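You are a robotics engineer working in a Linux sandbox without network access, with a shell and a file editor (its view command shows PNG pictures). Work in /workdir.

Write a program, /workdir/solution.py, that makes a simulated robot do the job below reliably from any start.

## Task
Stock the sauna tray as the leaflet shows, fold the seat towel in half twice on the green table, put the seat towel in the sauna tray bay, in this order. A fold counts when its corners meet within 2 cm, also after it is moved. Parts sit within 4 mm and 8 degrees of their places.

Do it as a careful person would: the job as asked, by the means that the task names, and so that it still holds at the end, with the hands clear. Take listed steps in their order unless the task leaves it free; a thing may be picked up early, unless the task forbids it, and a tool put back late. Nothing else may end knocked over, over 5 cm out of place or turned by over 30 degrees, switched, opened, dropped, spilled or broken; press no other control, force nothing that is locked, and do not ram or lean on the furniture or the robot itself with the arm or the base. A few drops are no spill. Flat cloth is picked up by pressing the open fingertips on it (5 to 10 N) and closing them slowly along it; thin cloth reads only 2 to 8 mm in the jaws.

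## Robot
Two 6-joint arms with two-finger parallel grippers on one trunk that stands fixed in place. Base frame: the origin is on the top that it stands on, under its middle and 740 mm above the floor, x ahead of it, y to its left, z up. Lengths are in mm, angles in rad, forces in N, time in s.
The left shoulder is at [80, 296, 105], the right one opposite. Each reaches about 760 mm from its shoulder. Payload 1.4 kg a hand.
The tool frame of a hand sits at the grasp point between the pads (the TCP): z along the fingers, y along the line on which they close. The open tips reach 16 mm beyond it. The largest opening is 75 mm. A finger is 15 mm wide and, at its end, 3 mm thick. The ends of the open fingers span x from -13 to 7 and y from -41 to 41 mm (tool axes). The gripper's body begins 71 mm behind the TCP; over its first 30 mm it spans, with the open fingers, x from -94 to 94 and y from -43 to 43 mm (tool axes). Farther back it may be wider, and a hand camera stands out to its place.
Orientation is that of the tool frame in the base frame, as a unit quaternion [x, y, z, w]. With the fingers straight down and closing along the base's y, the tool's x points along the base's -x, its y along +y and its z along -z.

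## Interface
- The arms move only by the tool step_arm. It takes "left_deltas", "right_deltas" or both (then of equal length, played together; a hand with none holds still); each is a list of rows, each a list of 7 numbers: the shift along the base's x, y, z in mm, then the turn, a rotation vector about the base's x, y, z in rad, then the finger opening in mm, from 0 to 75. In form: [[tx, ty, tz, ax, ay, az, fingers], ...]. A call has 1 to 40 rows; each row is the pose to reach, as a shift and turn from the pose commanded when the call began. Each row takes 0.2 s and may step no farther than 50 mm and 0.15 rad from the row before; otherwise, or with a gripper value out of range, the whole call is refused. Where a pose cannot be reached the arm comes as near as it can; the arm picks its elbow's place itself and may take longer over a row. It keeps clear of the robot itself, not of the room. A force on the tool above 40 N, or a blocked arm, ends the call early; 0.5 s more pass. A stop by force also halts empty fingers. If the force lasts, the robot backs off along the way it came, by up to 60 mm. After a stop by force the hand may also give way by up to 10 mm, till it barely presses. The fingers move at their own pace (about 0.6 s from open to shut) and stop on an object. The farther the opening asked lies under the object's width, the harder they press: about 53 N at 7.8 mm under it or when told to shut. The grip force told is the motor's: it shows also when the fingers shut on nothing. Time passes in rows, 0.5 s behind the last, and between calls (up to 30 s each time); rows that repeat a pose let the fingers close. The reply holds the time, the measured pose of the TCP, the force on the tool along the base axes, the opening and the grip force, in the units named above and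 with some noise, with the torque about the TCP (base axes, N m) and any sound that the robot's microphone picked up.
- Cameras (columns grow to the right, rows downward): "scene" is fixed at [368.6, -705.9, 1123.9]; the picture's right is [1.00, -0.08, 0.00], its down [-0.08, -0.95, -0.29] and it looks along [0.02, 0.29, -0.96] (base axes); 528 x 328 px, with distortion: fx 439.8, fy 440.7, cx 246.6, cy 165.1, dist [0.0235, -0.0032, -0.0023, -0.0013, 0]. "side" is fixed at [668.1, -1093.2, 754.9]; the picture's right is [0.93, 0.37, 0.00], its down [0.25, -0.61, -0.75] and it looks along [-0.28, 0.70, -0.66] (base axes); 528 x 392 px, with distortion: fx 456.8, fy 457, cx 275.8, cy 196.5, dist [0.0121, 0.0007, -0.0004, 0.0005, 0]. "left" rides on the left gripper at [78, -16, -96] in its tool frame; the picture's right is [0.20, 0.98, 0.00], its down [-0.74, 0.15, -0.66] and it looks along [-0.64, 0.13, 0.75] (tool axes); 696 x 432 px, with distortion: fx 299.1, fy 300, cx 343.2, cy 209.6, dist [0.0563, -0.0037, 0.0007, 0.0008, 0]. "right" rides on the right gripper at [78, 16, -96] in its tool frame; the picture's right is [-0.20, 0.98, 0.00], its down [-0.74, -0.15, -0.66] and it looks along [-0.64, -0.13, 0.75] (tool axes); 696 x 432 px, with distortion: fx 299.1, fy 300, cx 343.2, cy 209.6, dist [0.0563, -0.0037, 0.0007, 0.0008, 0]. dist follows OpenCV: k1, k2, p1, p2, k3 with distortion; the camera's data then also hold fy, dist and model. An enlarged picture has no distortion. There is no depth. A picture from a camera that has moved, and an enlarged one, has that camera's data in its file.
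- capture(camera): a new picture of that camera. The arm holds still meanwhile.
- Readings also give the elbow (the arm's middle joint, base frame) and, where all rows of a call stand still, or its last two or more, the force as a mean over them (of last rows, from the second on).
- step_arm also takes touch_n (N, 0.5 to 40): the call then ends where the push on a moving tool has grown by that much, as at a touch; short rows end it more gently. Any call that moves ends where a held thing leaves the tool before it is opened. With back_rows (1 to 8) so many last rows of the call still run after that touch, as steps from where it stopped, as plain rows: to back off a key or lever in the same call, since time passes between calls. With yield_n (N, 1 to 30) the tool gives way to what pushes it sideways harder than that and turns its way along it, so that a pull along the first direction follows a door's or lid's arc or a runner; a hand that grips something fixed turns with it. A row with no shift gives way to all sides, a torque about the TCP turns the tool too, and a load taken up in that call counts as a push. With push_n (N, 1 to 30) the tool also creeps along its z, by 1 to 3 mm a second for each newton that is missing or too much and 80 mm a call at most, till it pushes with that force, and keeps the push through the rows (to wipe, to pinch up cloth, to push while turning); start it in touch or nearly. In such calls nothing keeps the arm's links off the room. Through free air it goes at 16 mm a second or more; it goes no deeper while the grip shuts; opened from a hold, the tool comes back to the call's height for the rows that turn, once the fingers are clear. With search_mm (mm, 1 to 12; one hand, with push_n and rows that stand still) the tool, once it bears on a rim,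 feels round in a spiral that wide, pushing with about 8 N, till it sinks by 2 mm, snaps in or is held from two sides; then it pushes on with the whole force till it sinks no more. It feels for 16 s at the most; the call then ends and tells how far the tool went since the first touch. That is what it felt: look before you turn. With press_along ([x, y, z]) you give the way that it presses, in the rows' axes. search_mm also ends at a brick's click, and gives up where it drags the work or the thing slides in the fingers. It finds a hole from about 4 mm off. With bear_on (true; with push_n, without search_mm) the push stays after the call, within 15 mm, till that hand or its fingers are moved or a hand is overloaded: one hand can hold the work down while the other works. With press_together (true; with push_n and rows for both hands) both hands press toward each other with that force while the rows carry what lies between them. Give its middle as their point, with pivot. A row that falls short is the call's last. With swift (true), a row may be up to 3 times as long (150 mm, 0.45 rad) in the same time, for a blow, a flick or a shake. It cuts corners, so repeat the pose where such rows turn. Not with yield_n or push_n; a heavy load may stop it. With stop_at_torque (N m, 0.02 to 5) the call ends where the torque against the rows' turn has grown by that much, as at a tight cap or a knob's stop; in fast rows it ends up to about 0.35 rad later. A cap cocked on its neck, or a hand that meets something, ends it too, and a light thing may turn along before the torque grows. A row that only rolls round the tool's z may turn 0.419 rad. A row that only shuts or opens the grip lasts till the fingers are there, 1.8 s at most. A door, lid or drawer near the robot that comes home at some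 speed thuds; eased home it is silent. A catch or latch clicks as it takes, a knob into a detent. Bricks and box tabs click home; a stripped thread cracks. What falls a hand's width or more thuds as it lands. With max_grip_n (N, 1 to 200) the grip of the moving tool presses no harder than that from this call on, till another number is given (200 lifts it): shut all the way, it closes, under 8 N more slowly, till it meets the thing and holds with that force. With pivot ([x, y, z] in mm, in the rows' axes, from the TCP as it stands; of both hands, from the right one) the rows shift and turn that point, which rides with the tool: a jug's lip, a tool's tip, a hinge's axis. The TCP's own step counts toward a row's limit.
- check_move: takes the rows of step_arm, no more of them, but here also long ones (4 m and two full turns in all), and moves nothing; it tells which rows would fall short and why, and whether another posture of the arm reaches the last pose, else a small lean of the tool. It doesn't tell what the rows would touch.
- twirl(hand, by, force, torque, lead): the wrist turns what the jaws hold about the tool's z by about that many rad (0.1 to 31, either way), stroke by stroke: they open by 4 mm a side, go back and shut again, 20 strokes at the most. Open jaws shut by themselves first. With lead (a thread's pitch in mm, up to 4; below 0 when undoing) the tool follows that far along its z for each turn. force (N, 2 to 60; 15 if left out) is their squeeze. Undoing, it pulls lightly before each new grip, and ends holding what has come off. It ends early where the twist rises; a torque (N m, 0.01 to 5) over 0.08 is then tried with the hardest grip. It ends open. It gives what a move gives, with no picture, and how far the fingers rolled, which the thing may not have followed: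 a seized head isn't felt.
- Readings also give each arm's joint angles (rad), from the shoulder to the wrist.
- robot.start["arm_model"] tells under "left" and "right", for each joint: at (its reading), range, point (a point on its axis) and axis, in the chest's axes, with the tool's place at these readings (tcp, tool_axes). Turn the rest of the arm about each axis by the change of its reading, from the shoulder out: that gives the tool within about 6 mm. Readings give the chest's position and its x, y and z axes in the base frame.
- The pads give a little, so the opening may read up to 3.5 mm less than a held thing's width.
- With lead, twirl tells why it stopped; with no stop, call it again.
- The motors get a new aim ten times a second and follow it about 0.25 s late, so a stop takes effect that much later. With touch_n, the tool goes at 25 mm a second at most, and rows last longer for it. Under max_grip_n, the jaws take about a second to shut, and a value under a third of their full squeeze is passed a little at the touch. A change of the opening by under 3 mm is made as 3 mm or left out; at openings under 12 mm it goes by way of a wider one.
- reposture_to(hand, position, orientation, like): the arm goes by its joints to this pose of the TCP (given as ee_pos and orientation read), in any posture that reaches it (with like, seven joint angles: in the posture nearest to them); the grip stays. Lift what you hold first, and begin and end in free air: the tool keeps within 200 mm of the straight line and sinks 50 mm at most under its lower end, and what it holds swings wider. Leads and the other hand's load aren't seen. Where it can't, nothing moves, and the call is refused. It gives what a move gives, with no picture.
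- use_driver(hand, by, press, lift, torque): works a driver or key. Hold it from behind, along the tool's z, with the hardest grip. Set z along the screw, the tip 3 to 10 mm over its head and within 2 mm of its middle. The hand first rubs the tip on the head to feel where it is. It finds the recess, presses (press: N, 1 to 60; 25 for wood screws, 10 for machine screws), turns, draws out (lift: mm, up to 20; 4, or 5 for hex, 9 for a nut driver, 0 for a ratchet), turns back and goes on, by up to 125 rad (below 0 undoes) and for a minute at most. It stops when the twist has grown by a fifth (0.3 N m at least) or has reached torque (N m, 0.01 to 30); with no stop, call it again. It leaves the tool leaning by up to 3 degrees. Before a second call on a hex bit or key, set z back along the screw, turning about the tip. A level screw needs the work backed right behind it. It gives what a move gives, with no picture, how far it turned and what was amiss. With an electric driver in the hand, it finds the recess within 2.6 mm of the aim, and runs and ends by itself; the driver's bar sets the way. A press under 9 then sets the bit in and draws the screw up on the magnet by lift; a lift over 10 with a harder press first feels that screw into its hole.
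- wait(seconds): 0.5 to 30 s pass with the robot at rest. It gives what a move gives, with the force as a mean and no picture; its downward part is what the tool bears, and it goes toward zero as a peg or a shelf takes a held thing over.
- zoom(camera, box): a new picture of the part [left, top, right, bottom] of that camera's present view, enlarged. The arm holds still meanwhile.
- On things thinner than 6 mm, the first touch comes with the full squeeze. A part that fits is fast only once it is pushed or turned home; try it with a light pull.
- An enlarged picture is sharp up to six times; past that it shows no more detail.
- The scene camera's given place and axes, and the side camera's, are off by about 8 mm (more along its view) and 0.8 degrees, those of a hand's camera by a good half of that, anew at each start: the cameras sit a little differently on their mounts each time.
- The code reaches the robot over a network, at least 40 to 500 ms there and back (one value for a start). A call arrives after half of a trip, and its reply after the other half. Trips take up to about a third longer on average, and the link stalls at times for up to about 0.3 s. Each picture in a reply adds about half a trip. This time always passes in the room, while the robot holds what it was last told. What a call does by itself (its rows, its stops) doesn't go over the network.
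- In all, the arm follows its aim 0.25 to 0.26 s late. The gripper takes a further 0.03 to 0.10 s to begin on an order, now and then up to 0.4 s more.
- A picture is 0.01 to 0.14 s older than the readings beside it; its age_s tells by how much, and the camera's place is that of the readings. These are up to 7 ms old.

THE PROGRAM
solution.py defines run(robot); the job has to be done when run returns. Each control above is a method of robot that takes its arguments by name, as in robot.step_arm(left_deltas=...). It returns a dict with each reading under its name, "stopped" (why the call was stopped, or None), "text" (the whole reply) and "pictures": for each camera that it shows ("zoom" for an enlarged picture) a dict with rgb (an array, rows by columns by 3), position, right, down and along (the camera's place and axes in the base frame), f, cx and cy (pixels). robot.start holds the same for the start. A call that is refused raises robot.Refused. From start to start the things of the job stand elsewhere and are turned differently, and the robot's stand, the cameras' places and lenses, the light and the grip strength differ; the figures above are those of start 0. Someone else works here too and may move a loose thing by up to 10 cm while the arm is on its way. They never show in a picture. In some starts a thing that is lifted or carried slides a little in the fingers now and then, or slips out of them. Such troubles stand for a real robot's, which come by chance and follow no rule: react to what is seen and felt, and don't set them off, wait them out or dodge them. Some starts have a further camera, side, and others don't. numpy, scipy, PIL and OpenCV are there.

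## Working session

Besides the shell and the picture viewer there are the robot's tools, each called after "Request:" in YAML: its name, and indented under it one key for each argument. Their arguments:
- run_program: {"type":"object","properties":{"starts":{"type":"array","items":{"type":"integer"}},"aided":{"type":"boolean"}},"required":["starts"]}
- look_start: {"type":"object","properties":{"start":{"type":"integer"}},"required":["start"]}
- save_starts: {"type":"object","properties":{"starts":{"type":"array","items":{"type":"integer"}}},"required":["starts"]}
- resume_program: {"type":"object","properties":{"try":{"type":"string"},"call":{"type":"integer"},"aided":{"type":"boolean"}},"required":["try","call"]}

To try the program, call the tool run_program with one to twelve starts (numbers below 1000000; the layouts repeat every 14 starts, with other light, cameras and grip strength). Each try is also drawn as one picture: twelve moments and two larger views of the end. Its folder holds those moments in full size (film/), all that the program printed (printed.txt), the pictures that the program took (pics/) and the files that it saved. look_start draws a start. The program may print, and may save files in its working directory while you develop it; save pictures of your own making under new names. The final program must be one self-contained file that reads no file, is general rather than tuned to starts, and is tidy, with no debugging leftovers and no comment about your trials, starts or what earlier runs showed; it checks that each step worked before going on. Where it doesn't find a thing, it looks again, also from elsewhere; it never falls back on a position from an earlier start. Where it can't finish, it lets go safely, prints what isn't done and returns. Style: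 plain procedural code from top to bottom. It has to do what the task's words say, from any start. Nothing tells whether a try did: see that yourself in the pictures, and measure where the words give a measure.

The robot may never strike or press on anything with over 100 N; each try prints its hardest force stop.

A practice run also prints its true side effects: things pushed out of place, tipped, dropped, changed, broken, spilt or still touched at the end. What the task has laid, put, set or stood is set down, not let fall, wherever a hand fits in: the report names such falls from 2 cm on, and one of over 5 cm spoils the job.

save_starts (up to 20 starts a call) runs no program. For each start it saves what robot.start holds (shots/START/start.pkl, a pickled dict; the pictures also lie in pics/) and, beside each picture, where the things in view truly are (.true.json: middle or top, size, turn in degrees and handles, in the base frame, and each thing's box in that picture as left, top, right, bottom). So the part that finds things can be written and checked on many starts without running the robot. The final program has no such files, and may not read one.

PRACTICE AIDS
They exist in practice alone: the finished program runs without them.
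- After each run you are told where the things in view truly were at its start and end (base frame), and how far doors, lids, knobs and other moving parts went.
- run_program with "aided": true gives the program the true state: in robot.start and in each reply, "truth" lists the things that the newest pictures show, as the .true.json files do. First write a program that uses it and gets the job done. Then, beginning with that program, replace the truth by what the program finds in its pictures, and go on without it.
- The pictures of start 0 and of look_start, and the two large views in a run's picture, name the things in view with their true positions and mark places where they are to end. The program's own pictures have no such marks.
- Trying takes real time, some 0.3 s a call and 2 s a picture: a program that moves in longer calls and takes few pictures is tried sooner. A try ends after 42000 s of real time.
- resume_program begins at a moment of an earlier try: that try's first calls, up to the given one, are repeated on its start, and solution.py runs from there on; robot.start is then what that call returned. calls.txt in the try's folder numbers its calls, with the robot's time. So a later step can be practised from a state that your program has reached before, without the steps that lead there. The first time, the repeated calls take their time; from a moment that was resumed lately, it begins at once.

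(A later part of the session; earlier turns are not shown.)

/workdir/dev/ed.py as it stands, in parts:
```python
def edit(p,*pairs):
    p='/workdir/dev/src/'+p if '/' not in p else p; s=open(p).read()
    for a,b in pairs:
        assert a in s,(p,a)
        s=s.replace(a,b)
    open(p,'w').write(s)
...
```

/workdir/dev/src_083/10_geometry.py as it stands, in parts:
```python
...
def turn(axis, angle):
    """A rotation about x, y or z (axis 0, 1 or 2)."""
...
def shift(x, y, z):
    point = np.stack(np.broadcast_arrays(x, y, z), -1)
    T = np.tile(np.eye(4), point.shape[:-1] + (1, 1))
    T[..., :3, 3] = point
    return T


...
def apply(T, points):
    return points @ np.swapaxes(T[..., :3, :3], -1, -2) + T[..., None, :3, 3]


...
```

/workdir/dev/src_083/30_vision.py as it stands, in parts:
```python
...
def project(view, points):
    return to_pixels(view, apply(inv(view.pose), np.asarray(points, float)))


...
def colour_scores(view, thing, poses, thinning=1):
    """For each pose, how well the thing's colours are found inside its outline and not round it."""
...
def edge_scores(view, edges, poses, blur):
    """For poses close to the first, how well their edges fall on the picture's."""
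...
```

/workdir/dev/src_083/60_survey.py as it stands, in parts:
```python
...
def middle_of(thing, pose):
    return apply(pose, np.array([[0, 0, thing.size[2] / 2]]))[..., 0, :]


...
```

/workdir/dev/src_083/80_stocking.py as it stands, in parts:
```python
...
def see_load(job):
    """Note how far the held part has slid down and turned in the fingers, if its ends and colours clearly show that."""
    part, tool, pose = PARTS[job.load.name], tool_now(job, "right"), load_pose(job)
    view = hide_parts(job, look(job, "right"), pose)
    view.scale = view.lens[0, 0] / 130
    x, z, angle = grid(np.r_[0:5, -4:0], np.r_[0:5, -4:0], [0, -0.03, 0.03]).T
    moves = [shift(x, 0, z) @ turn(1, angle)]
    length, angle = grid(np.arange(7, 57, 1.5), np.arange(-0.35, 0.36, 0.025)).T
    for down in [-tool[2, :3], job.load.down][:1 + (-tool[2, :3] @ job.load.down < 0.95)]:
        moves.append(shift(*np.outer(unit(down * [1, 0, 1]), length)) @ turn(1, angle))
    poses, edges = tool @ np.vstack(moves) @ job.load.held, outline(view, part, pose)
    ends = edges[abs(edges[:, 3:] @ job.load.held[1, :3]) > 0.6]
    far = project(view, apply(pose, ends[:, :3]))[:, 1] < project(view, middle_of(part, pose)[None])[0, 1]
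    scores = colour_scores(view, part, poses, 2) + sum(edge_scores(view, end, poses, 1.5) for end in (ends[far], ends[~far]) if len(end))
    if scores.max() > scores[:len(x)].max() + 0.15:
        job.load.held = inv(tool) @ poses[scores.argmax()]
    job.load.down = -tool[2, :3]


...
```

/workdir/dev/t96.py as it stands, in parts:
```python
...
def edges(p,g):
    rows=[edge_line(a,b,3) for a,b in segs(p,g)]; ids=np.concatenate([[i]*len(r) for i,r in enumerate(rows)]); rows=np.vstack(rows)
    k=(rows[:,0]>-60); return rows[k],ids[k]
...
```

```bash
cd /workdir/dev && python - <<'EOF'
from ed import *
edit('80_stocking.py',
('''    moves = [shift(x, 0, z) @ turn(1, angle)]
''','''    moves, costs = [shift(x, 0, z) @ turn(1, angle)], [0.7 * abs(angle)]
'''),
('''length)) @ turn(1, angle))
    poses, edges''','''length)) @ turn(1, angle))
        costs.append(0.17 + 0.005 * length + 0.7 * abs(angle))
    poses, edges'''),
('''    ends = edges[abs(edges[:, 3:] @ job.load.held[1, :3]) > 0.6]
    far = project(view, apply(pose, ends[:, :3]))[:, 1] < project(view, middle_of(part, pose)[None])[0, 1]
    scores = colour_scores(view, part, poses, 2) + sum(edge_scores(view, end, poses, 1.5) for end in (ends[far], ends[~far]) if len(end))
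    if scores.max() > scores[:len(x)].max() + 0.15:
        job.load.held = inv(tool) @ poses[scores.argmax()]
''','''    end = abs(edges[:, 3:] @ job.load.held[1, :3]) > 0.6
    far = project(view, apply(pose, edges[:, :3]))[:, 1] < project(view, middle_of(part, pose)[None])[0, 1]
    scores = 2 * colour_scores(view, part, poses, 2) - np.concatenate(costs)
    for chosen, weight in ((end & far, 1), (end & ~far, 1), (~end, 2)):
        if chosen.any():
            scores += weight * edge_scores(view, edges[chosen], poses, 1.5)
    if scores.argmax() >= len(x):
        job.load.held = inv(tool) @ poses[scores.argmax()]
'''))
EOF
cat src/40_arms.py src/99_run.py
```

```text
# ---------------------------------------------------------------- the real arms and their cameras

class Trouble(Exception):
    """A step did not work."""


# A step also fails when a picture or a plan leaves nothing to reckon with.
SETBACKS = (Trouble, ValueError, LookupError, cv2.error)

# An arm's errors: offsets of its six joints, a shift of its foot, and a shift and turn of its camera about the fingers.
ERROR_SPREAD = np.repeat([0.012, 0.04, 4, 0.6, 0.005], 3)
MID_POSTURE = np.array([-0.2, 0.07, 1.73, 1.34, 1.57, -0.2])


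def foot_shift(hand, errors):
    """The foot's shift, reckoned so that the joints' offsets leave the tool in place in the middle of its reach."""
    drift = links(hand, MID_POSTURE + errors[:6])[3] - links(hand, MID_POSTURE)[3]
    return shift(*errors[6:9] - drift[:3, 3])


def true_links(job, hand, q):
    errors = job.arms[hand].errors
    return foot_shift(hand, errors) @ np.array(links(hand, q + errors[:6]))


def joints_for(job, hand, T):
    """The joint readings at which the tool truly has this pose."""
    errors = job.arms[hand].errors
    return inverse_kinematics(hand, inv(foot_shift(hand, errors)) @ T) - errors[:6]


def joints_now(job, hand):
    return np.delete(job.reading[hand + "_joint angles"], 2)


def tool_now(job, hand):
    return true_links(job, hand, joints_now(job, hand))[3]


def mount(job, hand):
    return to_pose(job.arms[hand].errors[9:]) @ job.arms[hand].mount


def gap(job, hand):
    return job.reading[hand + "_finger_gap"]


def holding(job):
    """Whether the right hand's opening still fits the part that it took."""
    return job.load is not None and job.load.width - 6 < gap(job, "right") < job.load.width + 3


def body_now(job, hand):
    """The convex pieces of an arm as it stands."""
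    *arm, tool = true_links(job, hand, joints_now(job, hand))
    pieces = [moved(T, balls) for T, balls in zip(arm, LINK_SPHERES)] + [moved(shift(*arm_foot(hand)), FOOT_SPHERES)]
    return [moved(tool, balls) for balls in hand_spheres(hand, gap(job, hand))] + pieces


def play(job, paths, openings=None, **options):
    """Run paths of joint readings, one row for each posture. Gives why they were stopped, if they were."""
    count = len(next(iter(paths.values())))
    for first in range(0, count, 20):
        rows = {}
        for hand, path in paths.items():
            start, poses = links(hand, joints_now(job, hand))[3], links(hand, path[first:first + 20])[3]
            fingers = np.broadcast_to((openings or {}).get(hand, job.arms[hand].opening), count)[first:first + 20]
            rows[hand] = np.c_[poses[:, :3, 3] - start[:3, 3], to_vector(poses @ inv(start))[:, 3:], fingers]
            job.arms[hand].opening = fingers[-1]
        lead = int(max(max(norm(row[0, :3]) / 48, norm(row[0, 3:6]) / 0.14) for row in rows.values()))
        ramp = np.c_[np.outer(np.arange(1, lead + 1) / (lead + 1), np.ones(6)), np.ones(lead)]
        deltas = {hand + "_deltas": np.vstack([ramp * row[0], row]).tolist() for hand, row in rows.items()}
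        try:
            job.reading = job.robot.step_arm(**deltas, **options)
        except job.robot.Refused as refusal:
            raise Trouble(f"the robot refused a move ({refusal})") from None
        if job.load and not holding(job):
            raise Trouble(f"the {job.load.name} slipped in the fingers")
        if job.reading["stopped"]:
            return job.reading["stopped"]
    return None


def paced(paths, step):
    """The paths in as many even rows as it takes for no tool to go faster than step in a row."""
    length = 0
    for hand, path in paths.items():
        poses = links(hand, path)[3]
        moves = to_vector(inv(poses[:-1]) @ poses[1:])
        turns = np.maximum(norm(moves[:, 3:], axis=1), 0.7 * abs(np.diff(path, axis=0)).max(1))
        length = np.maximum(length, np.maximum(norm(moves[:, :3], axis=1), 320 * turns) + 1e-6)
    along = np.r_[0, np.cumsum(length)]
    at = np.linspace(0, along[-1], int(along[-1] / step) + 2)[1:]
    return {hand: np.stack([np.interp(at, along, joint) for joint in path.T], 1) for hand, path in paths.items()}


def reachable(job, hand, poses):
    """The joint path through these tool poses."""
    path = joints_for(job, hand, poses)
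    if np.maximum(joint_room(path), joint_room(path + [0, 0, 0.2, 0, 0, 0])).min() < -0.02:
        raise Trouble(f"the {hand} hand can't reach along its way")
    return path


def straight(job, hand, *goals):
    """The joint path that takes the tool along straight lines through these poses."""
    corners = [tool_now(job, hand), *goals]
    return reachable(job, hand, np.vstack([blend(a, b, 12) for a, b in zip(corners, corners[1:])]))


def follow(job, paths, step=30, openings=None):
    """Go along joint paths on which nothing should be met."""
    stopped = play(job, paced(paths, step), openings)
    if stopped:
        raise Trouble(f"the arm {stopped.split(';')[0]}")
    for hand, path in paths.items():
        if norm((true_links(job, hand, path[-1])[3] - tool_now(job, hand))[:3, 3]) > 30:
            raise Trouble(f"the {hand} arm fell short of its goal")


def settle(job, hand, goal, tolerance=0.8, tries=4):
    """Make up for the joints' friction till the tool stands at the goal."""
    for _ in range(tries):
        error = to_vector(inv(goal) @ tool_now(job, hand))
        if max(norm(error[:3]), 80 * norm(error[3:])) < tolerance:
            break
        follow(job, {hand: straight(job, hand, goal)}, 15)


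def set_fingers(job, hand, openings, **options):
    openings = np.atleast_1d(openings)
    return play(job, {hand: np.tile(joints_now(job, hand), (len(openings), 1))}, {hand: openings}, **options)


def look(job, camera, points=None):
    """A view from a camera, enlarged on the points if there are any, with its true pose and the robot masked out."""
    whole = job.cameras[camera]
    if points is None:
        view = make_view(job.robot.capture(camera=camera)["pictures"][camera], whole.green)
    else:
        whole.pose = job.scene_pose if camera == "scene" else tool_now(job, camera) @ mount(job, camera)
        pixels = np.clip(project(whole, points), 0, whole.size)
        half = whole.size / 2 * np.clip((np.ptp(pixels, axis=0) / whole.size).max(), 1 / 6, 1)
        middle = np.clip((pixels.min(0) + pixels.max(0)) / 2, half, whole.size - half)
        box = np.clip(np.r_[middle - half, middle + half], 0, np.tile(whole.size, 2)).tolist()
        view = make_view(job.robot.zoom(camera=camera, box=box)["pictures"]["zoom"], whole.green)
    view.pose = job.scene_pose if camera == "scene" else tool_now(job, camera) @ mount(job, camera)
    if points is not None:
        view.scale = view.lens[0, 0] / norm(np.mean(points, 0) - view.pose[:3, 3])
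    directions = unit(grid(*[(-1, 0, 1)] * 3))
    for hand in SIDE:
        pieces = body_now(job, hand)
        for balls in pieces[:5] if hand == camera else pieces:
            margin = 1.5 if hand == camera else 10
            hide(view, (balls[:, None, :3] + (balls[:, None, 3:] + margin) * directions).reshape(-1, 3))
    if job.tray is not None:
        view.bay = bay_pixels(view, job.tray)
    return view


# ---------------------------------------------------------------- the job

def prepare(job):
    """Clear the scene camera's view, find everything, and learn the right arm's errors."""
    for hand in SIDE:
        find_mount(job, hand)
    if tool_now(job, "right")[1, 3] > -450:
        rise(job, "right")
    follow(job, {"right": np.array([joints_now(job, "right"), PARKED["right"]])})
    survey(job)
    shift_world(job, calibrate(job) @ inv(job.tray))


def finish_towel(job):
    """Fold the towel and lay it in the bay, going on from however it lies."""
    free_hands(job)
    stow(job, fold_towel(job))


def persist(job, step, tries):
    """Do a step, and begin it again when it goes wrong."""
    for _ in range(tries - 1):
        try:
            return step(job)
        except SETBACKS as trouble:
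            print(f"Trying again: {trouble}.")
    step(job)


def give_up(job, trouble):
    """Put down what the hands hold, take them out of the way, and tell what is left to do."""
    with suppress(*SETBACKS):
        if job.load:
            lower(job, "right", shift(0, 0, -load_pose(job)[2, 3] - 30) @ tool_now(job, "right"))
            let_go(job, job.load.width + PICK_PLAY)
        free_hands(job)
    undone = [f"the {name} is not stocked" for name in PARTS if name not in job.stocked]
    undone += ["the towel is not folded twice"] * (job.folds < 2) + ["the towel is not laid in the bay"]
    print(f"Stopped because {trouble}. Not done: {'; '.join(undone)}.")


def run(robot):
    job = begin(robot)
    try:
        persist(job, prepare, 3)
        for name in PARTS:
            stock(job, name)
        persist(job, prepare_desk, 3)
        persist(job, finish_towel, 10)
        print("The tray is stocked, and the folded towel lies in its bay.")
    except SETBACKS as trouble:
        give_up(job, trouble)
```

```bash
cd /workdir/dev && cat src/90_cloth.py
```

```text
# ---------------------------------------------------------------- seeing the towel

TOWEL_SIDES, TOWEL_THICKNESS = np.array([335.0, 390.0]), 5.0


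def towel_outline(job, views, layers=1):
    """The outline that all the views allow the towel, anticlockwise: rows 2 mm apart of x, y, z and if it is a true edge."""
    origin, size, maps = np.array([-150, -750]), (950, 1150), []
    for view in views:
        mask, blind = towel_mask(job, view)
        masks = 255 * np.dstack([mask | blind, blind, cv2.dilate(blind, np.ones((9, 9)), borderValue=1)])
        for height in (0.3, layers + 0.3):
            plane = view.lens @ (inv(view.pose) @ shift(*origin, height * TOWEL_THICKNESS))[:3, [0, 1, 3]]
            maps.append(cv2.warpPerspective(masks, plane, size, flags=cv2.WARP_INVERSE_MAP | cv2.INTER_LINEAR, borderValue=(255,) * 3) > 127)
    possible, blind, doubtful = np.moveaxis(np.all(maps, 0), 2, 0)
    outlines = cv2.findContours(np.uint8(patches(possible & ~blind, 3) > 0), cv2.RETR_EXTERNAL, cv2.CHAIN_APPROX_NONE)[0]
    cells = max(outlines, key=cv2.contourArea, default=np.zeros((0, 1, 2)))[::-1, 0]
    if len(cells) < 80:
        raise Trouble("the towel is not to be seen")
    rows = np.c_[cv2.blur(np.float32(cells), (1, 3)) + origin, np.full(len(cells), layers * TOWEL_THICKNESS), ~doubtful[cells[:, 1], cells[:, 0]]]
    along = np.r_[0, np.cumsum(norm(np.diff(rows[:, :2], axis=0), axis=1))]
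    return np.stack([np.interp(np.arange(0, along[-1], 2), along, column) for column in rows.T], 1)


def corner_at(edge, index):
    """The corner near a point of the outline: its place, its two edges' directions, and how far each runs straight."""
    lines, runs = [], []
    for way in (-1, 1):
        rows = edge[(index + way * np.arange(6, 110)) % len(edge)]
        dx, dy, x, y = cv2.fitLine(np.float32(rows[:20, :2]), cv2.DIST_HUBER, 0, 0.01, 0.01)[:, 0]
        start, direction = np.array([x, y, rows[0, 2]]), np.array([dx, dy, 0]) * np.sign((rows[19] - rows[0])[:2] @ [dx, dy])
        off = norm(np.cross(rows[:, :3] - start, direction), axis=1)
        lines.append((start, direction))
        runs.append(12 + 2 * np.cumprod((off < 3 + 0.2 * np.arange(len(rows))) & (rows[:, 3] > 0.5)).sum())
    (a, along_a), (b, along_b) = lines
    point = a + along_a * np.linalg.lstsq(np.c_[along_a, -along_b], b - a, rcond=None)[0][0]
    inward = unit(np.cross([0, 0, 1], edge[(index + 14) % len(edge), :3] - edge[index - 14, :3]))
    square = abs(along_a @ along_b) < 0.35 and norm(point - edge[index, :3]) < 12 and min(runs) > 35
    return SimpleNamespace(point=point if square else edge[index, :3], index=index, square=square, runs=np.array(runs),
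                           layers=round(point[2] / TOWEL_THICKNESS), edges=np.array([along_a, along_b]),
                           inward=unit(along_a + along_b) if square else inward,
                           merit=square - 2 * abs(along_a @ along_b) + min(*runs, 80) / 80)


def farthest(edge, direction):
    """The corner that sticks out most in a direction."""
    return corner_at(edge, np.where(edge[:, 3] > 0.5, edge[:, :3] @ direction, -np.inf).argmax())


def tips_of(edge):
    """The corners of the outline, the most like a corner of the towel's own first."""
    back, ahead = unit(edge[:, :3] - np.roll(edge, 12, 0)[:, :3]), unit(np.roll(edge, -12, 0)[:, :3] - edge[:, :3])
    bend = np.arctan2(np.cross(back, ahead)[:, 2], (back * ahead).sum(1)) * (edge[:, 3] > 0.5)
    peaks = np.flatnonzero((bend > 0.7) & (bend == np.max([np.roll(bend, k) for k in range(-15, 16)], 0)))
    return sorted((corner_at(edge, index) for index in peaks), key=lambda tip: -tip.merit)


# ---------------------------------------------------------------- handling cloth

YAW_PLAY = np.array([0, 0.15, -0.15, 0.3, -0.3])
# The least opening that the shut fingers read with so many sheets of the towel between them.
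LEAST_GAP = {1: 1.0, 2: 3.0, 4: 8.3}


def within_reach(job, hand, poses, leans=np.arange(0, 1.8, 0.02)):
    """Joint readings for the poses, each tipped outward as far as it takes to reach it."""
    places = poses[..., None, :3, 3]
    outward = shift(*np.moveaxis(places, -1, 0)) @ turn(2, heading(places - arm_foot(hand)))
    q = joints_for(job, hand, outward @ turn(1, -leans) @ inv(outward) @ poses[..., None, :, :])
    first = np.minimum(joint_room(q, 4), 0.08).argmax(-1)
    return np.take_along_axis(q, first[..., None, None], -2)[..., 0, :]


def both_hands(stops):
    """Stops that are given for the left hand, with their mirror image for the right."""
    return {hand: np.array(stops, float) * [1, -side, 1, -side, 1] for hand, side in SIDE.items()}


def overlook(job, hand, points):
    """Take a hand's camera to where it sees as many of the points as it can, from as steeply above as it can."""
    near = np.clip(0.7 * norm(np.ptp(points, axis=0)), 220, 380)
    postures = viewpoints(job, hand, points.mean(0), near, near + 240, points)
    score = outlook(true_links(job, hand, postures)[3] @ mount(job, hand), points) - 0.03 * abs(postures - joints_now(job, hand)).sum(1)
    travel(job, hand, postures[(score + job.rng.uniform(0, 0.05, len(score))).argmax()], 14)


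def roomiest(job, xs, ys, yaws, stops, enough):
    """Of these frames on the table, one near the middle in which the hands have enough room at their stops.

    A stop gives x, y, z, heading, tilt and sway.
    """
    places, room = grid(xs, ys, yaws), enough
    frames = shift(places[:, 0], places[:, 1], 0) @ turn(2, places[:, 2])
    for hand in SIDE:
        for *point, yaw, tilt, sway in stops[hand]:
            q = within_reach(job, hand, frames @ tool_at(point, yaw, tilt) @ turn(0, sway), np.arange(0, 0.3, 0.03))
            room = np.minimum(room, own_clearance(job, hand, q, 30, solids_but(job))[0])
    return frames[(room - abs(places - places.mean(0)) @ [0.1, 0.1, 30]).argmax()]


def press_down(job, hand, pose, opening):
    """Bring the open fingers down to about this pose, till they press on what lies there."""
    follow(job, {hand: straight(job, hand, shift(0, 0, 32) @ pose, shift(0, 0, 14) @ pose)}, 10, {hand: opening})
    settle(job, hand, shift(0, 0, 14) @ pose, 1.5, 2)
    for rows in (8, 4, 4, 4):
        height = tool_now(job, hand)[2, 3]
        set_fingers(job, hand, [opening] * rows, **PRESS)
        if height - tool_now(job, hand)[2, 3] < 1.5:
            break


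def feel_table(job, hand, places):
    """Touch the table at one of the places that the hand's camera shows to be bare, and correct the arm's height by that."""
    overlook(job, hand, places)
    view = look(job, hand)
    note_room(job, view)
    bare = sample(cv2.blur(np.float32(likeness(view, "table") > 0.6) * (1 - view.hidden), (41, 41)), project(view, places)[:, None])[:, 0]
    poses = tool_at(places + [0, 0, TIP_LENGTH], heading(places - arm_foot(hand)), 0)
    above = joints_for(job, hand, shift(0, 0, 45) @ poses)
    best = (300 * bare + np.minimum(clearance(job, hand, above, 14, solids_but(job)), 40) - 0.1 * norm(places - places.mean(0), axis=1)).argmax()
    travel(job, hand, above[best])
    press_down(job, hand, poses[best], 14)
    job.arms[hand].errors[8] -= np.clip(tool_now(job, hand)[2, 3] - TIP_LENGTH, -9, 9)
    follow(job, {hand: straight(job, hand, shift(0, 0, 70) @ poses[best])})


def prepare_desk(job):
    """Look round the table in front of the robot, learn the left arm's errors, and choose where to work.

    The towel is spread on the desk, and folded on the bench; the x of both frames points away from the robot.
    """
    overlook(job, "right", places_round((300, 120), 150, 150))
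    note_room(job, look(job, "right"))
    calibrate_left(job, np.array([330, -150, 0]))
    job.wall_foot = job.wall_foot[::4]
    feel_table(job, "left", places_round((200, 70), 120, 20))
    job.towel = None
    place_frames(job)


def place_frames(job):
    job.desk = roomiest(job, np.arange(130, 171, 10), np.arange(-160, -79, 10), [0.1, 0.2, 0.3],
                        {"left": [(70, 150, 16, -2.5, 0, 0), (310, 170, 40, -1.05, 0.3, 0)],
                         "right": [(70, -150, 16, -1.4, 0, 0), (310, -170, 40, 1.05, 0.3, 0)]}, 15)
    job.bench = roomiest(job, np.arange(80, 161, 8), np.arange(-160, -79, 8), np.arange(-0.55, -0.24, 0.05),
                         {"left": [(24, 26, 34, -0.93, 0.35, -0.16), (24, 177, 23, -2.3, 0.47, -0.36),
                                   (315, 190, 45, -0.55, 0.38, 0.3), (305, 207, 111, -0.55, 0.38, 0.3)],
                          "right": [(-20, 22, 64, 1.57, 0.1, 0.1), (55, 23, 40, 1.57, 0.2, 0.27), (325, 35, 40, 1.57, 0.2, -0.07)]}, 30)


def holds_cloth(job, hand, sheets=1):
    return LEAST_GAP[sheets] < gap(job, hand) < 35 and job.arms[hand].opening == 0


def glide(job, goals, step=22):
    """Move along straight lines through each hand's poses, if there is room."""
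    paths, bodies = {}, {hand: np.vstack(body_now(job, hand))[None] for hand in SIDE}
    for hand, poses in goals.items():
        corners = [tool_now(job, hand), *poses]
        paths[hand] = within_reach(job, hand, np.vstack([blend(a, b, 8) for a, b in zip(corners, corners[1:])]))
        room, bodies[hand] = own_clearance(job, hand, paths[hand], gap(job, hand), solids_but(job))
        room = np.minimum(room, (bodies[hand][..., 2] - bodies[hand][..., 3]).min(-1))
        if room.min() < min(room[0], 0) - 3:
            raise Trouble(f"no room for the {hand} arm to move the towel")
    between = apart(bodies["left"], bodies["right"])
    if between.min() < -ARM_GAP:
        raise Trouble("the arms would meet")
    follow(job, paths, step)


def draw(job, goals, step=22):
    """Glide with the cloth in the fingers."""
    glide(job, goals, step)
    if not all(holds_cloth(job, hand, job.arms[hand].sheets) for hand in goals):
        raise Trouble("the towel slipped out of the fingers")


def sweep(job, ways, step=22):
    """Take the cloth through each hand's stops: x, y, z, heading and tilt in the desk's frame."""
    draw(job, {hand: job.desk @ tool_at(stops[:, :3], *stops[:, 3:].T) for hand, stops in ways.items()}, step)


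def plan_pinches(job, hand, tip, yaws, depth, further=0, pleat=0):
    """Ways to pinch the cloth so deep inside a tip of its outline, the best first; the first headings are liked best.

    The inner fingertip pins the cloth. The outer one runs along the table and scoops the edge up against it,
    for which the hand leans more as the fingers close. The pin may lie further along the closing line, or up on a pleat.
    """
    pressed = 2.7 * tip.layers + pleat
    openings = np.r_[np.linspace(min(depth + further + 20, 75), 13 + tip.layers, 7 + 2 * tip.layers), 2.5 * tip.layers][:, None]
    sway = np.minimum(pressed / openings, 0.16 * tip.layers + pleat / 40)
    rank, tilt = grid(np.arange(len(yaws)), np.arange(0, 0.81, 0.1)).T
    pins = tool_at((tip.point + depth * tip.inward) * [1, 1, 0], np.take(yaws, rank.astype(int)), tilt)
    side = np.sign(pins[:, :3, 1] @ tip.inward)
    poses = shift(0, 0, pressed + 7 * np.sin(tilt)) @ pins @ shift(0, side * further, 0) @ turn(0, -side * sway)
    poses = poses @ shift(0, -side * openings / 2, -TIP_LENGTH)
    q = joints_for(job, hand, shift(0, 0, [[8], [45], [8]]) @ poses[[0, 0, -1]])
    room = np.min([clearance(job, hand, postures, opening, solids_but(job))
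                   for postures, opening in zip(q, [openings[0, 0], 75, openings[-1, 0]])], 0)
    score = np.where(room > 0, np.minimum(room, 6) - 8 * tilt - 0.7 * rank, -np.inf)
    if not np.isfinite(score.max()):
        raise Trouble(f"the {hand} hand has no room to pinch the towel")
    order = best_few(score, len(score))
    return [SimpleNamespace(hand=hand, tip=tip, yaw=yaws[int(rank[i])], poses=poses[:, i], openings=openings[:, 0], score=score[i])
            for i in order[np.sort(np.unique(rank[order], return_index=True)[1])]]


def across(direction):
    """Headings at which the fingers close about along a direction, the truest first."""
    return heading(direction) + grid([0, -0.35, 0.35, -0.7, 0.7], [-np.pi / 2, np.pi / 2]).sum(1)


def pinch(job, plan):
    """Press the open fingertips on the cloth and close them along it.

    The plan gains the grip: the pose in which the shut fingers stand on the cloth as it lay.
    """
    hand, start = plan.hand, plan.poses[0]
    press_down(job, hand, start, plan.openings[0])
    plan.grip = shift(*(tool_now(job, hand) - start)[:2, 3], 0) @ plan.poses[-1]
    play(job, {hand: reachable(job, hand, plan.poses[:-1] @ inv(start) @ tool_now(job, hand))}, {hand: plan.openings[:-1]}, **PRESS)
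    play(job, {hand: reachable(job, hand, plan.poses[[-1] * 3] @ inv(plan.poses[-2]) @ tool_now(job, hand))}, {hand: 0}, max_grip_n=200)
    if job.reading[hand + "_grasp_force"] < 32:
        for force in (40, 200):
            set_fingers(job, hand, [0], max_grip_n=force)


def let_down(job, inwards):
    """Open the fingers outward, clear of the lower layers, so that the corners fall flat; then lift the hands off."""
    openings, poses = np.linspace(14, 44, 4), {}
    for hand, inward in inwards.items():
        tool = tool_now(job, hand)
        way = -np.sign(inward @ tool[:3, 1]) * tool[:3, 1]
        poses[hand] = shift(*np.outer(way * [1, 1, -1] + [0, 0, 0.15], (openings - 4) / 2)) @ tool
    play(job, {hand: within_reach(job, hand, path) for hand, path in poses.items()}, dict.fromkeys(inwards, openings))
    glide(job, {hand: [shift(0, 0, 45) @ path[-1] @ shift(0, 0, -20)] for hand, path in poses.items()}, 14)


def release(job, hand):
    """Lower any cloth in the fingers to the table, open them and lift them off."""
    tool = tool_now(job, hand)
    if holds_cloth(job, hand) and tool[2, 3] > 45:
        with suppress(Trouble):
            glide(job, {hand: [tool_at([*tool[:2, 3], 32 + ground(job, tool[:3, 3])], heading(tool[:3, 1]) - np.pi / 2, 0)]}, 14)
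    if job.arms[hand].opening < 20:
        set_fingers(job, hand, [20, 30, 40])
    if tool_now(job, hand)[2, 3] < 80:
        follow(job, {hand: within_reach(job, hand, shift(0, 0, np.arange(0, 76, 15)) @ tool_now(job, hand))}, 15)


def towel_outlines(job, layers=1):
    """Outlines of the towel by the scene camera, then with one hand's camera added after the other, then by these alone."""
    for hand in SIDE:
        park(job, hand)
    views = [view_towel(job)]
    for hand in ("right", "left"):
        edge = towel_outline(job, views, layers)
        yield edge
        overlook(job, hand, edge[::20, :3] + 20 * unit(edge[::20, :3] - edge[:, :3].mean(0)))
        views.append(look(job, hand))
        note_room(job, views[-1])
        park(job, hand)
    yield towel_outline(job, views, layers)
    yield towel_outline(job, views[1:], layers)


def nearby_tip(job, hand, tip, layers):
    """A tip of the towel as the camera of a hand that stands close to it sees it."""
    edge = towel_outline(job, [look(job, hand)], layers)
    away = norm(edge[:, :3] - tip.point, axis=1)
    closer = corner_at(edge, np.where((edge[:, 3] > 0.5) & (away < 55), edge[:, :3] @ tip.inward + 0.25 * away, np.inf).argmin())
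    if away[closer.index] > 45:
        raise Trouble("the towel is no longer where it was")
    return closer if closer.square or not tip.square or edge[away < 25, 3].all() else tip


def closer_look(job, hand, tip, yaw):
    """Take a hand, from above, to where it could pinch a tip of the towel. Gives the tip as its camera sees it from there."""
    if not holds_cloth(job, OTHER[hand]):
        park(job, OTHER[hand])
    way = within_reach(job, hand, shift(0, 0, [45, 60, 75, 90, 105]) @ plan_pinches(job, hand, tip, yaw + YAW_PLAY, 33)[0].poses[0])
    room = clearance(job, hand, way, 75, solids_but(job))
    way = way[:np.cumprod(room > min(room[0], 15) - 1).sum()]
    travel(job, hand, way[-1], 75)
    follow(job, {hand: np.vstack([joints_now(job, hand), way[::-1]])})
    return nearby_tip(job, hand, tip, tip.layers)


def feel_pleat(job, plan, depth):
    """Press on the outer fingertip, then on the inner one. Gives how much higher the cloth bears that than flat cloth would."""
    heights = []
    for pleat in (9, -2.7):
        press_down(job, plan.hand, plan_pinches(job, plan.hand, plan.tip, plan.yaw + YAW_PLAY, depth, 0, pleat)[0].poses[0], plan.openings[0])
        heights.append(apply(tool_now(job, plan.hand), grid([0], plan.openings[0] * np.array([-0.5, 0.5]), [TIP_LENGTH]))[:, 2].min())
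    return np.clip(heights[1] - heights[0] - 2, 0, 9)


def take_tip(job, hand, tip, yaw, sheets=1, crumpled=False):
    """Pinch the towel by a tip of its outline, till so many sheets are felt in the fingers. Gives the plan that worked."""
    for depth in np.array([26, 33, 40]) + 5 * tip.layers:
        tip = closer_look(job, hand, tip, yaw)
        plan = plan_pinches(job, hand, tip, yaw + YAW_PLAY, depth, 21 * (sheets > 1))[0]
        if crumpled:
            plan = plan_pinches(job, hand, tip, plan.yaw + YAW_PLAY, depth, 0, feel_pleat(job, plan, depth))[0]
        pinch(job, plan)
        if holds_cloth(job, hand, sheets):
            job.arms[hand].sheets = sheets
            return plan
        release(job, hand)
    raise Trouble("the fingers missed the towel")
```

```bash
cd /workdir/dev && cat src/92_spreading.py src/95_folding.py
```

```text
# ---------------------------------------------------------------- spreading the towel

# Where over the desk the towel hangs, the left hand's heading there, and the rolls that a hand may take on the way.
HANG_X, HANG_Z, HANG_YAW = 75, 410, -1.05
ROLLS = np.linspace(-1.9, 1.9, 13)


def desk_place(job, hand):
    return (inv(job.desk) @ tool_now(job, hand))[:3, 3]


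def half_span(job):
    return norm(desk_place(job, "left") - desk_place(job, "right")) / 2


def edge_frame(tips):
    """The frame on the table midway between the left and right hand's tips; x is square to the edge, ahead of the hands."""
    left, right = tips["left"].point, tips["right"].point
    return shift(*(left + right)[:2] / 2, 0) @ turn(2, heading(left - right) - np.pi / 2)


def corners_of(edge, frame, end):
    """For each hand, the outline's corner on its side, at the frame's near end (-1) or far end (1)."""
    return {hand: farthest(edge, frame[:3, :3] @ [end, -SIDE[hand], 0]) for hand in SIDE}


def span(tips):
    return norm(tips["left"].point - tips["right"].point)


def unlike_hem(edge, tips, first, second):
    """How unlike a short edge of the towel the outline is, from one of its tips on to another."""
    steps = [(tip.index - first.index) % len(edge) for tip in (second, *tips)]
    return min(abs(2 * steps[0] - TOWEL_SIDES[0]) / 25, 2) + 0.8 * min(sum(0 < step < steps[0] for step in steps), 2)


def hoist_costs(job, places):
    """The ways to lift the towel from each hand's place to where it hangs, in steps at which the hands may roll.

    Gives each hand's poses by step and roll, and what the best way on costs by step and both hands' rolls.
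    """
    flat = {hand: complex(*apply(inv(job.desk), place[None])[0, :2]) for hand, place in places.items()}
    middle, share = np.mean(list(flat.values())) + 1e-6, np.clip(np.arange(-2, 13) / 12, 0, 1)
    poses, own, bodies = {}, dict.fromkeys(SIDE, np.zeros((1, 1))), {hand: np.vstack(body_now(job, hand))[None, None] for hand in SIDE}
    for hand, place in places.items():
        offset = flat[hand] - middle
        way = middle + share * (HANG_X - middle) + offset * (-SIDE[hand] * 1j * min(abs(offset), 125) / offset) ** share
        points = apply(job.desk, np.c_[way.real, way.imag, np.linspace(place[2] + 35, HANG_Z, len(share))])[:, None]
        yaws = heading(points - arm_foot(hand)) + ROLLS
        poses[hand] = tool_at(points, yaws, 0)
        room, bodies[hand] = own_clearance(job, hand, within_reach(job, hand, poses[hand]), 5, solids_but(job))
        astray = yaws - heading(job.desk[:3, 0]) + SIDE[hand] * HANG_YAW
        own[hand] = np.maximum(12 - room, 0) ** 2 + astray ** 2 * (0.1 + 100 * (share[:, None] == 1))
    bodies = [np.broadcast_to(body, (len(share), *body.shape[1:])) for body in bodies.values()]
    between = np.array([apart(left[:, None], right) for left, right in zip(*bodies)])
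    costs = own["left"][:, :, None] + own["right"][:, None] + np.maximum(ARM_GAP + 16 - between, 0) ** 2
    for step in reversed(range(len(share) - 1)):
        costs[step] += cv2.erode(costs[step + 1], None)
    return poses, costs


def nearest_roll(poses, tool):
    return (poses[0, :, :3, 1] @ tool[:3, 1]).argmax()


def hoist(job, hands):
    """Lift the towel till it hangs from the hands, which roll on the way so as to keep apart."""
    poses, costs = hoist_costs(job, {hand: tool_now(job, hand)[:3, 3] for hand in hands})
    rolls = [[nearest_roll(poses[hand], tool_now(job, hand)) if hand in hands else 0 for hand in SIDE]]
    cells = np.argwhere(costs[0] >= 0)
    for cost in costs[1:]:
        rolls.append(cells[np.where(abs(cells - rolls[-1]).max(1) < 2, cost.ravel(), np.inf).argmin()])
    draw(job, {hand: poses[hand][np.arange(len(costs)), roll] for hand, roll in zip(SIDE, np.transpose(rolls)) if hand in hands}, 30)


def pinches_in_reach(job, hand, edge, tips):
    """For each tip at or close to which the hand has room to pinch: the tip, what it is worth, and the ways to pinch it."""
    for tip in tips:
        for aside in (0, 14, -14, 24, -24):
            with suppress(Trouble):
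                spot = corner_at(edge, (tip.index + aside) % len(edge))
                plans = plan_pinches(job, hand, spot, across(spot.inward), 31)
                if plans[0].score > 0:
                    yield tip, 0.3 * tip.merit - 0.02 * abs(aside) + job.rng.uniform(0, 0.3), plans
                    break


def best_together(job, lefts, rights):
    """The score of the best two of these pinches from which the hands can lift the towel, and the two."""
    poses, costs = hoist_costs(job, {plan.hand: plan.poses[-1, :3, 3] for plan in (lefts[0], rights[0])})
    rolls, bodies = [], []
    for hand, plans in zip(SIDE, (lefts, rights)):
        rolls.append([nearest_roll(poses[hand], plan.poses[-1]) for plan in plans])
        tools = shift(0, 0, [0, 60 * (hand == "right")]) @ [plan.poses[[-1, 0]] for plan in plans]
        bodies.append(own_clearance(job, hand, joints_for(job, hand, tools), 40, [])[1].reshape(len(plans), -1, 4))
    cost = costs[0][np.ix_(*rolls)] + 3 * np.maximum(ARM_GAP + 16 - apart(bodies[0][:, None], bodies[1]), 0) ** 2
    scores = 0.07 * np.add.outer([plan.score for plan in lefts], [plan.score for plan in rights]) - cost / 200
    i, j = np.unravel_index(scores.argmax(), scores.shape)
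    return scores[i, j], [lefts[i], rights[j]]


def choose_pinches(job, edge):
    """A pinch for each hand, most likely at the two ends of a short edge; or for one hand if no two can be made."""
    found, pairs = tips_of(edge), []
    options = {hand: list(pinches_in_reach(job, hand, edge, found[:8])) for hand in SIDE}
    choices = [(merit + 0.07 * plans[0].score - 5, plans[:1]) for hand in SIDE for _, merit, plans in options[hand]]
    for (left, left_merit, lefts), (right, right_merit, rights) in product(*options.values()):
        tips = {"left": lefts[0].tip, "right": rights[0].tip}
        askew = np.arccos(edge_frame(tips)[:3, 0] @ job.desk[:3, 0])
        unlike = min(unlike_hem(edge, found, left, right), unlike_hem(edge, found, right, left))
        if span(tips) > 170 and askew < 2:
            pairs.append((left_merit + right_merit - 0.2 * askew - unlike, lefts, rights))
    for merit, lefts, rights in sorted(pairs, key=lambda pair: -pair[0])[:8]:
        score, plans = best_together(job, lefts, rights)
        choices.append((merit + score, plans))
    if not choices:
        raise Trouble("the towel lies out of reach")
    return max(choices, key=lambda choice: choice[0])[1]


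def stretch(job):
    """Part the hands till the cloth that hangs from them holds them back. Gives half their distance."""
    lags = []
    while half_span(job) < 250 and (len(lags) < 2 or lags[-1] < 7):
        wanted = half_span(job) + 14
        sweep(job, both_hands([(HANG_X, wanted, HANG_Z, HANG_YAW, 0)]), 8)
        lags.append(wanted - half_span(job))
    sweep(job, both_hands([(HANG_X, half_span(job) - sum(lags[-2:]) - 6, HANG_Z, HANG_YAW, 0)]))
    return half_span(job)


def lay_out(job, hands):
    """Let the towel hang from the hands, and draw it away from the robot so that its lower part trails on the table.

    The length for which there is no room goes into a pleat, and the held edge comes to lie flat beyond that.
    If it is longer than a short edge, it is laid aside, so that the towel's right edge can be taken next.
    """
    hoist(job, hands)
    half = min(stretch(job), 175) if len(hands) == 2 else 0
    stops = [(HANG_X, 385, 0), (190, 335, 0), (275, 285, 0), (285, 200, 0.1), (220, 90, 0.2), (235, 50, 0.3), (290, 34, 0.3)]
    ways = both_hands([(x, half, z, HANG_YAW, tilt) for x, z, tilt in stops])
    if 2 * half > TOWEL_SIDES[0]:
        ways["left"][3:, :2] = [(240, 200), (170, 220), (140, 225), (130, 230)]
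        ways["right"][3:, :2] = [(275, -90), (255, 20), (250, 45), (250, 60)]
    sweep(job, {hand: ways[hand] for hand in hands})
    let_down(job, {hand: job.desk[:3, :3] @ [-1, SIDE[hand], 0] for hand in hands})


def free_hands(job, lifted=45):
    """Lay out what the hands have lifted of the towel so high, with one hand if both can't; let go, and park the arms."""
    hands = sorted((hand for hand in SIDE if tool_now(job, hand)[2, 3] > lifted), key=lambda hand: gap(job, hand))
    for count in (2, 1, 0, 0):
        hands = [hand for hand in hands if holds_cloth(job, hand)][:count]
        for step, hand in product((release, park), SIDE):
            job.arms[hand].sheets = 1
            if hand not in hands:
                with suppress(Trouble):
                    step(job, hand)
        if hands:
            with suppress(Trouble):
                lay_out(job, hands)


def spread(job):
    """Lay the towel out till a short edge lies straight, with both its corners flat, towards the robot. Gives the corners."""
    for attempt in range(7):
        for edge in islice(towel_outlines(job), 2):
            corners = corners_of(edge, job.desk, -1)
            hem = inv(job.desk) @ edge_frame(corners)
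            if (attempt and all(corner.square and corner.runs.min() > 50 for corner in corners.values())
                    and abs(span(corners) - TOWEL_SIDES[0]) < 18 and hem[0, 0] > 0.9 and hem[0, 3] < 160):
                return corners
        try:
            plans = choose_pinches(job, edge)
            for plan in plans:
                take_tip(job, plan.hand, plan.tip, plan.yaw, crumpled=True)
            lay_out(job, [plan.hand for plan in plans])
        except Trouble as trouble:
            print(f"Trying again: {trouble}.")
            free_hands(job, 0 if attempt % 3 == 2 else 120)
    raise Trouble("the towel would not lie flat")


# ---------------------------------------------------------------- folding the towel

MIRROR_X, MIRROR_Y = np.diag([-1.0, 1, 1, 1]), np.diag([1.0, -1, 1, 1])
PACKET = TOWEL_SIDES / 2
# Round the second fold, the inner layer gains twice this on the outer one; the first fold shares that out to both its ends.
GAIN = 13.5


def take_edge(job, corners, yaws):
    """Pinch a corner with each hand in turn, at headings that are given in the edge's frame, and better the corners by the closer looks.

    On a short edge the left hand leans back to make room. Gives the edge's frame and the grips in it.
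    """
    ahead = heading(edge_frame(corners)[:3, 0])
    plans = {"left": take_tip(job, "left", corners["left"], ahead + yaws["left"])}
    if span(corners) < 250:
        draw(job, {"left": [shift(0, 0, 5) @ turning("left", plans["left"].grip, 0.25, 0.5)]}, 10)
    plans["right"] = take_tip(job, "right", corners["right"], ahead + yaws["right"], corners["right"].layers)
    corners.update({hand: plan.tip for hand, plan in plans.items()})
    frame = edge_frame(corners)
    return frame, {hand: inv(frame) @ plan.grip for hand, plan in plans.items()}


def widened(grips, more):
    return {hand: shift(0, -SIDE[hand] * more / 2, 0) @ grip for hand, grip in grips.items()}


def move_edge(job, grips, frames, step=22):
    draw(job, {hand: frames @ grip for hand, grip in grips.items()}, step)


def sight_corners(job, frame, end, corners, layers):
    """Better the corners at an end of the frame by what each hand's own camera sees."""
    for hand in SIDE:
        corner = corners_of(towel_outline(job, [look(job, hand)], layers), frame, end)[hand]
        if corner.square:
            corners[hand] = corner


def turning(hand, grip, share, tilt):
    """The grip turned a share of the way to facing the other hand, and tipped by tilt or more, both about the fingertips."""
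    tips, tilt = grip @ shift(0, 0, TIP_LENGTH), np.maximum(tilt + np.arcsin(grip[2, 0]), 0)
    yaw = share * (SIDE[hand] * np.pi / 2 - heading(-grip[:3, 0]))
    return shift(*tips[:3, 3]) @ turn(2, yaw) @ shift(*-tips[:3, 3]) @ tips @ turn(1, -tilt) @ shift(0, 0, -TIP_LENGTH)


def first_fold(job, corners):
    """Hang the towel by its short edge, lay its lower half across the bench, and bring the edge back over it."""
    picked, grips = take_edge(job, corners, {"left": -2.5, "right": -1.4})
    grips = widened({**grips, "left": turning("left", grips["left"], 0, 0.2)}, 4)
    start, lower = job.bench @ shift(PACKET[0] - 15, 16, 0) @ turn(2, np.pi / 2 - 0.06), {}
    move_edge(job, grips, picked @ shift([20, 40, 30], 0, [90, 220, 400]))
    move_edge(job, grips, blend(picked @ shift(30, 0, 400), start @ shift(-110, -40, 400), 3)[1:], 16)
    move_edge(job, grips, start @ shift([-80, 40, 210], [-35, 0, 0], [360, 335, 190]), 16)
    sight_corners(job, start, -1, lower, 1)
    move_edge(job, grips, start @ shift([60], 0, [80]), 16)
    sight_corners(job, start, -1, lower, 1)
    if len(lower) < 2 or abs(span(lower) - TOWEL_SIDES[0]) > 22:
        raise Trouble("the towel's lower corners do not lie flat")
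    grips = widened({**grips, "left": turning("left", grips["left"], 0, 0.35)}, np.clip(span(lower) - span(corners), -16, 6))
    end = edge_frame(lower) @ shift(1.5, -GAIN, 3 * TOWEL_THICKNESS) @ turn(2, -0.025)
    move_edge(job, grips, end @ shift([30, 0], 0, [30, 13]), 10)
    move_edge(job, grips, end[None], 5)
    let_down(job, {hand: start[:3, :3] @ [1, SIDE[hand], 0] for hand in SIDE})


def swayed(grip, angle):
    return grip @ shift(0, 0, TIP_LENGTH) @ turn(0, angle) @ shift(0, 0, -TIP_LENGTH)


def stroke_out(job, hand, outward):
    """Open the fingers outward, and stroke the packet's upturned edge flat with the inner one, as far as there is room."""
    lengths = np.linspace(5, 55, 11)
    openings, drops = np.interp(lengths, [0, 20, 35, 55], [4, 44, 44, 26]), np.interp(lengths, [20, 30], [0, -6])
    path = within_reach(job, hand, shift(*np.outer(outward[:2], lengths), drops) @ tool_now(job, hand))
    count = max(np.cumprod(own_clearance(job, hand, path, 40, solids_but(job))[0] > 3).sum(), 3)
    play(job, {hand: path[:count]}, {hand: openings[:count]})
    glide(job, {hand: [shift(0, 0, 50) @ tool_now(job, hand)]}, 14)


def lower_corner(job, end):
    """A frame that stands about at the strip's far right corner, shifted to where the right hand's camera sees that."""
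    view = look(job, "right")
    points = apply(inv(end), unproject(view, np.argwhere(towel_mask(job, view)[0])[:, ::-1], 1.6 * TOWEL_THICKNESS))[:, :2]
    points = points[norm(points, axis=1) < 40]
    return end @ shift(*points[(points @ [1, -0.5]).argmax()], 0)


def second_fold(job, near, far):
    """Turn the near half of the strip over onto the far half; the hands turn with the corners, to their own mirror image.

    The right hand's fingers close along the strip, so that its two layers go round the fold without slack.
    That hand draws the last stretch alone, to the lower corner as its own camera then sees it.
    """
    picked, grips = take_edge(job, near, {"left": -2.45, "right": np.pi / 2})
    grips, beside = widened(grips, -6), shift(-5, span(near) / 2 - 9, 0)
    end = shift(*far["right"].point[:2], 0) @ turn(2, heading(far["right"].point - near["right"].point))
    arc = np.array([[0.28, 0.66, 1], [0, 0, 0], [0.24, 0.62, 0.77]])
    turned = {"left": turning("left", grips["left"], np.array([0.35, 0.65, 1]), np.array([0.5, 0.55, 0.6])),
              "right": swayed(grips["right"], [-0.1, -0.25, -0.25])}
    rising = {hand: shift(*arc * (PACKET[0] - grip[0, 3])) @ turned[hand] for hand, grip in grips.items()}
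    draw(job, {hand: [*picked @ poses, end @ beside @ MIRROR_X @ poses[1] @ MIRROR_Y] for hand, poses in rising.items()}, 16)
    grips = {"left": turning("left", grips["left"], 0, 0.38), "right": turned["right"][-1]}
    grips = {hand: MIRROR_X @ grip @ MIRROR_Y for hand, grip in grips.items()}
    move_edge(job, grips, end @ beside @ shift([-62, -42], 0, [68, 48]), 14)
    end = lower_corner(job, end)
    move_edge(job, grips, end @ beside @ shift([-24, -18], 0, [34, 23]), 6)
    let_down(job, {"left": end[:3, :3] @ [-1, -1, 0]})
    for _ in range(3):
        end = lower_corner(job, end)
        move_edge(job, {"right": grips["right"]}, end @ beside @ shift([0], 0, 23), 4)
    stroke_out(job, "right", end[:3, 0])


def inspect_fold(job):
    """The near and far corners of the folded towel, if they make a rectangle of the right size."""
    for edge in towel_outlines(job, 2 * job.folds):
        near, far = corners_of(edge, job.bench, -1), corners_of(edge, job.bench, 1)
        sides = np.array([[norm(far[hand].point - near[hand].point) for hand in SIDE], [span(near), span(far)]])
        if abs(sides.T - TOWEL_SIDES / [job.folds, 2]).max() < 24:
            return near, far
    job.folds = 0
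    raise Trouble("the fold is not even")


def fold_towel(job):
    """Make the folds that the towel still lacks. Gives the corner at which its own corners meet."""
    if job.folds == 0:
        first_fold(job, spread(job))
        job.folds = 1
    if job.folds == 1:
        second_fold(job, *inspect_fold(job))
        job.folds = 2
    return inspect_fold(job)[1]["right"]


def check_bay(job):
    """See that the towel covers as much of the bay as it should when folded, and leaves the walls free."""
    view = look(job, "scene", around(TRAY, job.tray, 40))
    cloth = np.float32(view.colour[..., 1] - view.colour[..., 0] > -0.42)
    floor = grid(*np.outer(BAY_SIZE, np.linspace(-0.49, 0.49, 40)), [20]) + [*BAY_MIDDLE, 0]
    rim = edge_rectangle(*BAY_MIDDLE, TRAY_SIZE[2], *np.add(BAY_SIZE, 4), 5)[:, :3]
    covered = sample(cloth, project(view, apply(job.tray, floor))).mean()
    overhung = sample(cv2.erode(cloth, np.ones((7, 7))), project(view, apply(job.tray, rim[rim[:, 1] > -50]))).mean()
    if not 0.8 < covered * np.prod(BAY_SIZE) / PACKET.prod() < 1.5 or overhung > 0.15:
        raise Trouble("the towel does not lie squarely in the bay")


def pat(job, hand):
    """Press flat the corner that a hand has just let down."""
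    above = tool_now(job, hand)
    press_down(job, hand, shift(0, 0, -62) @ above, 14)
    glide(job, {hand: [above]})


def stow(job, corner):
    """Scoop up the corner where the folded towel's layers end, and draw it over the bay's wall to its opposite corner."""
    check_tray(job)
    plan = take_tip(job, "right", corner, heading(corner.inward) - 0.75 * np.pi, 4)
    picked = shift(*plan.tip.point[:2], 0) @ turn(2, heading(plan.tip.inward) - 0.75 * np.pi)
    place = job.tray @ shift(*BAY_MIDDLE + PACKET * [0.5, -0.5] - [14, 2], TRAY_FLOOR)
    grip = inv(picked) @ plan.grip
    move_edge(job, {"right": grip}, picked @ shift([0], -10, 30), 8)
    grip = tool_at((grip @ shift(0, 0, TIP_LENGTH))[:3, 3] * [1, 1, 0], heading(-grip[:3, 0]), 0.3) @ shift(0, 0, -TIP_LENGTH)
    move_edge(job, {"right": grip}, np.array([picked @ shift(40, -40, 110), *place @ shift([-150, -50], [160, 48], [130, 70])]), 14)
    move_edge(job, {"right": grip}, place @ shift([0], 0, 4 * TOWEL_THICKNESS), 8)
    let_down(job, {"right": place[:3, 1]})
    pat(job, "right")
    park(job, "right")
    check_bay(job)
```

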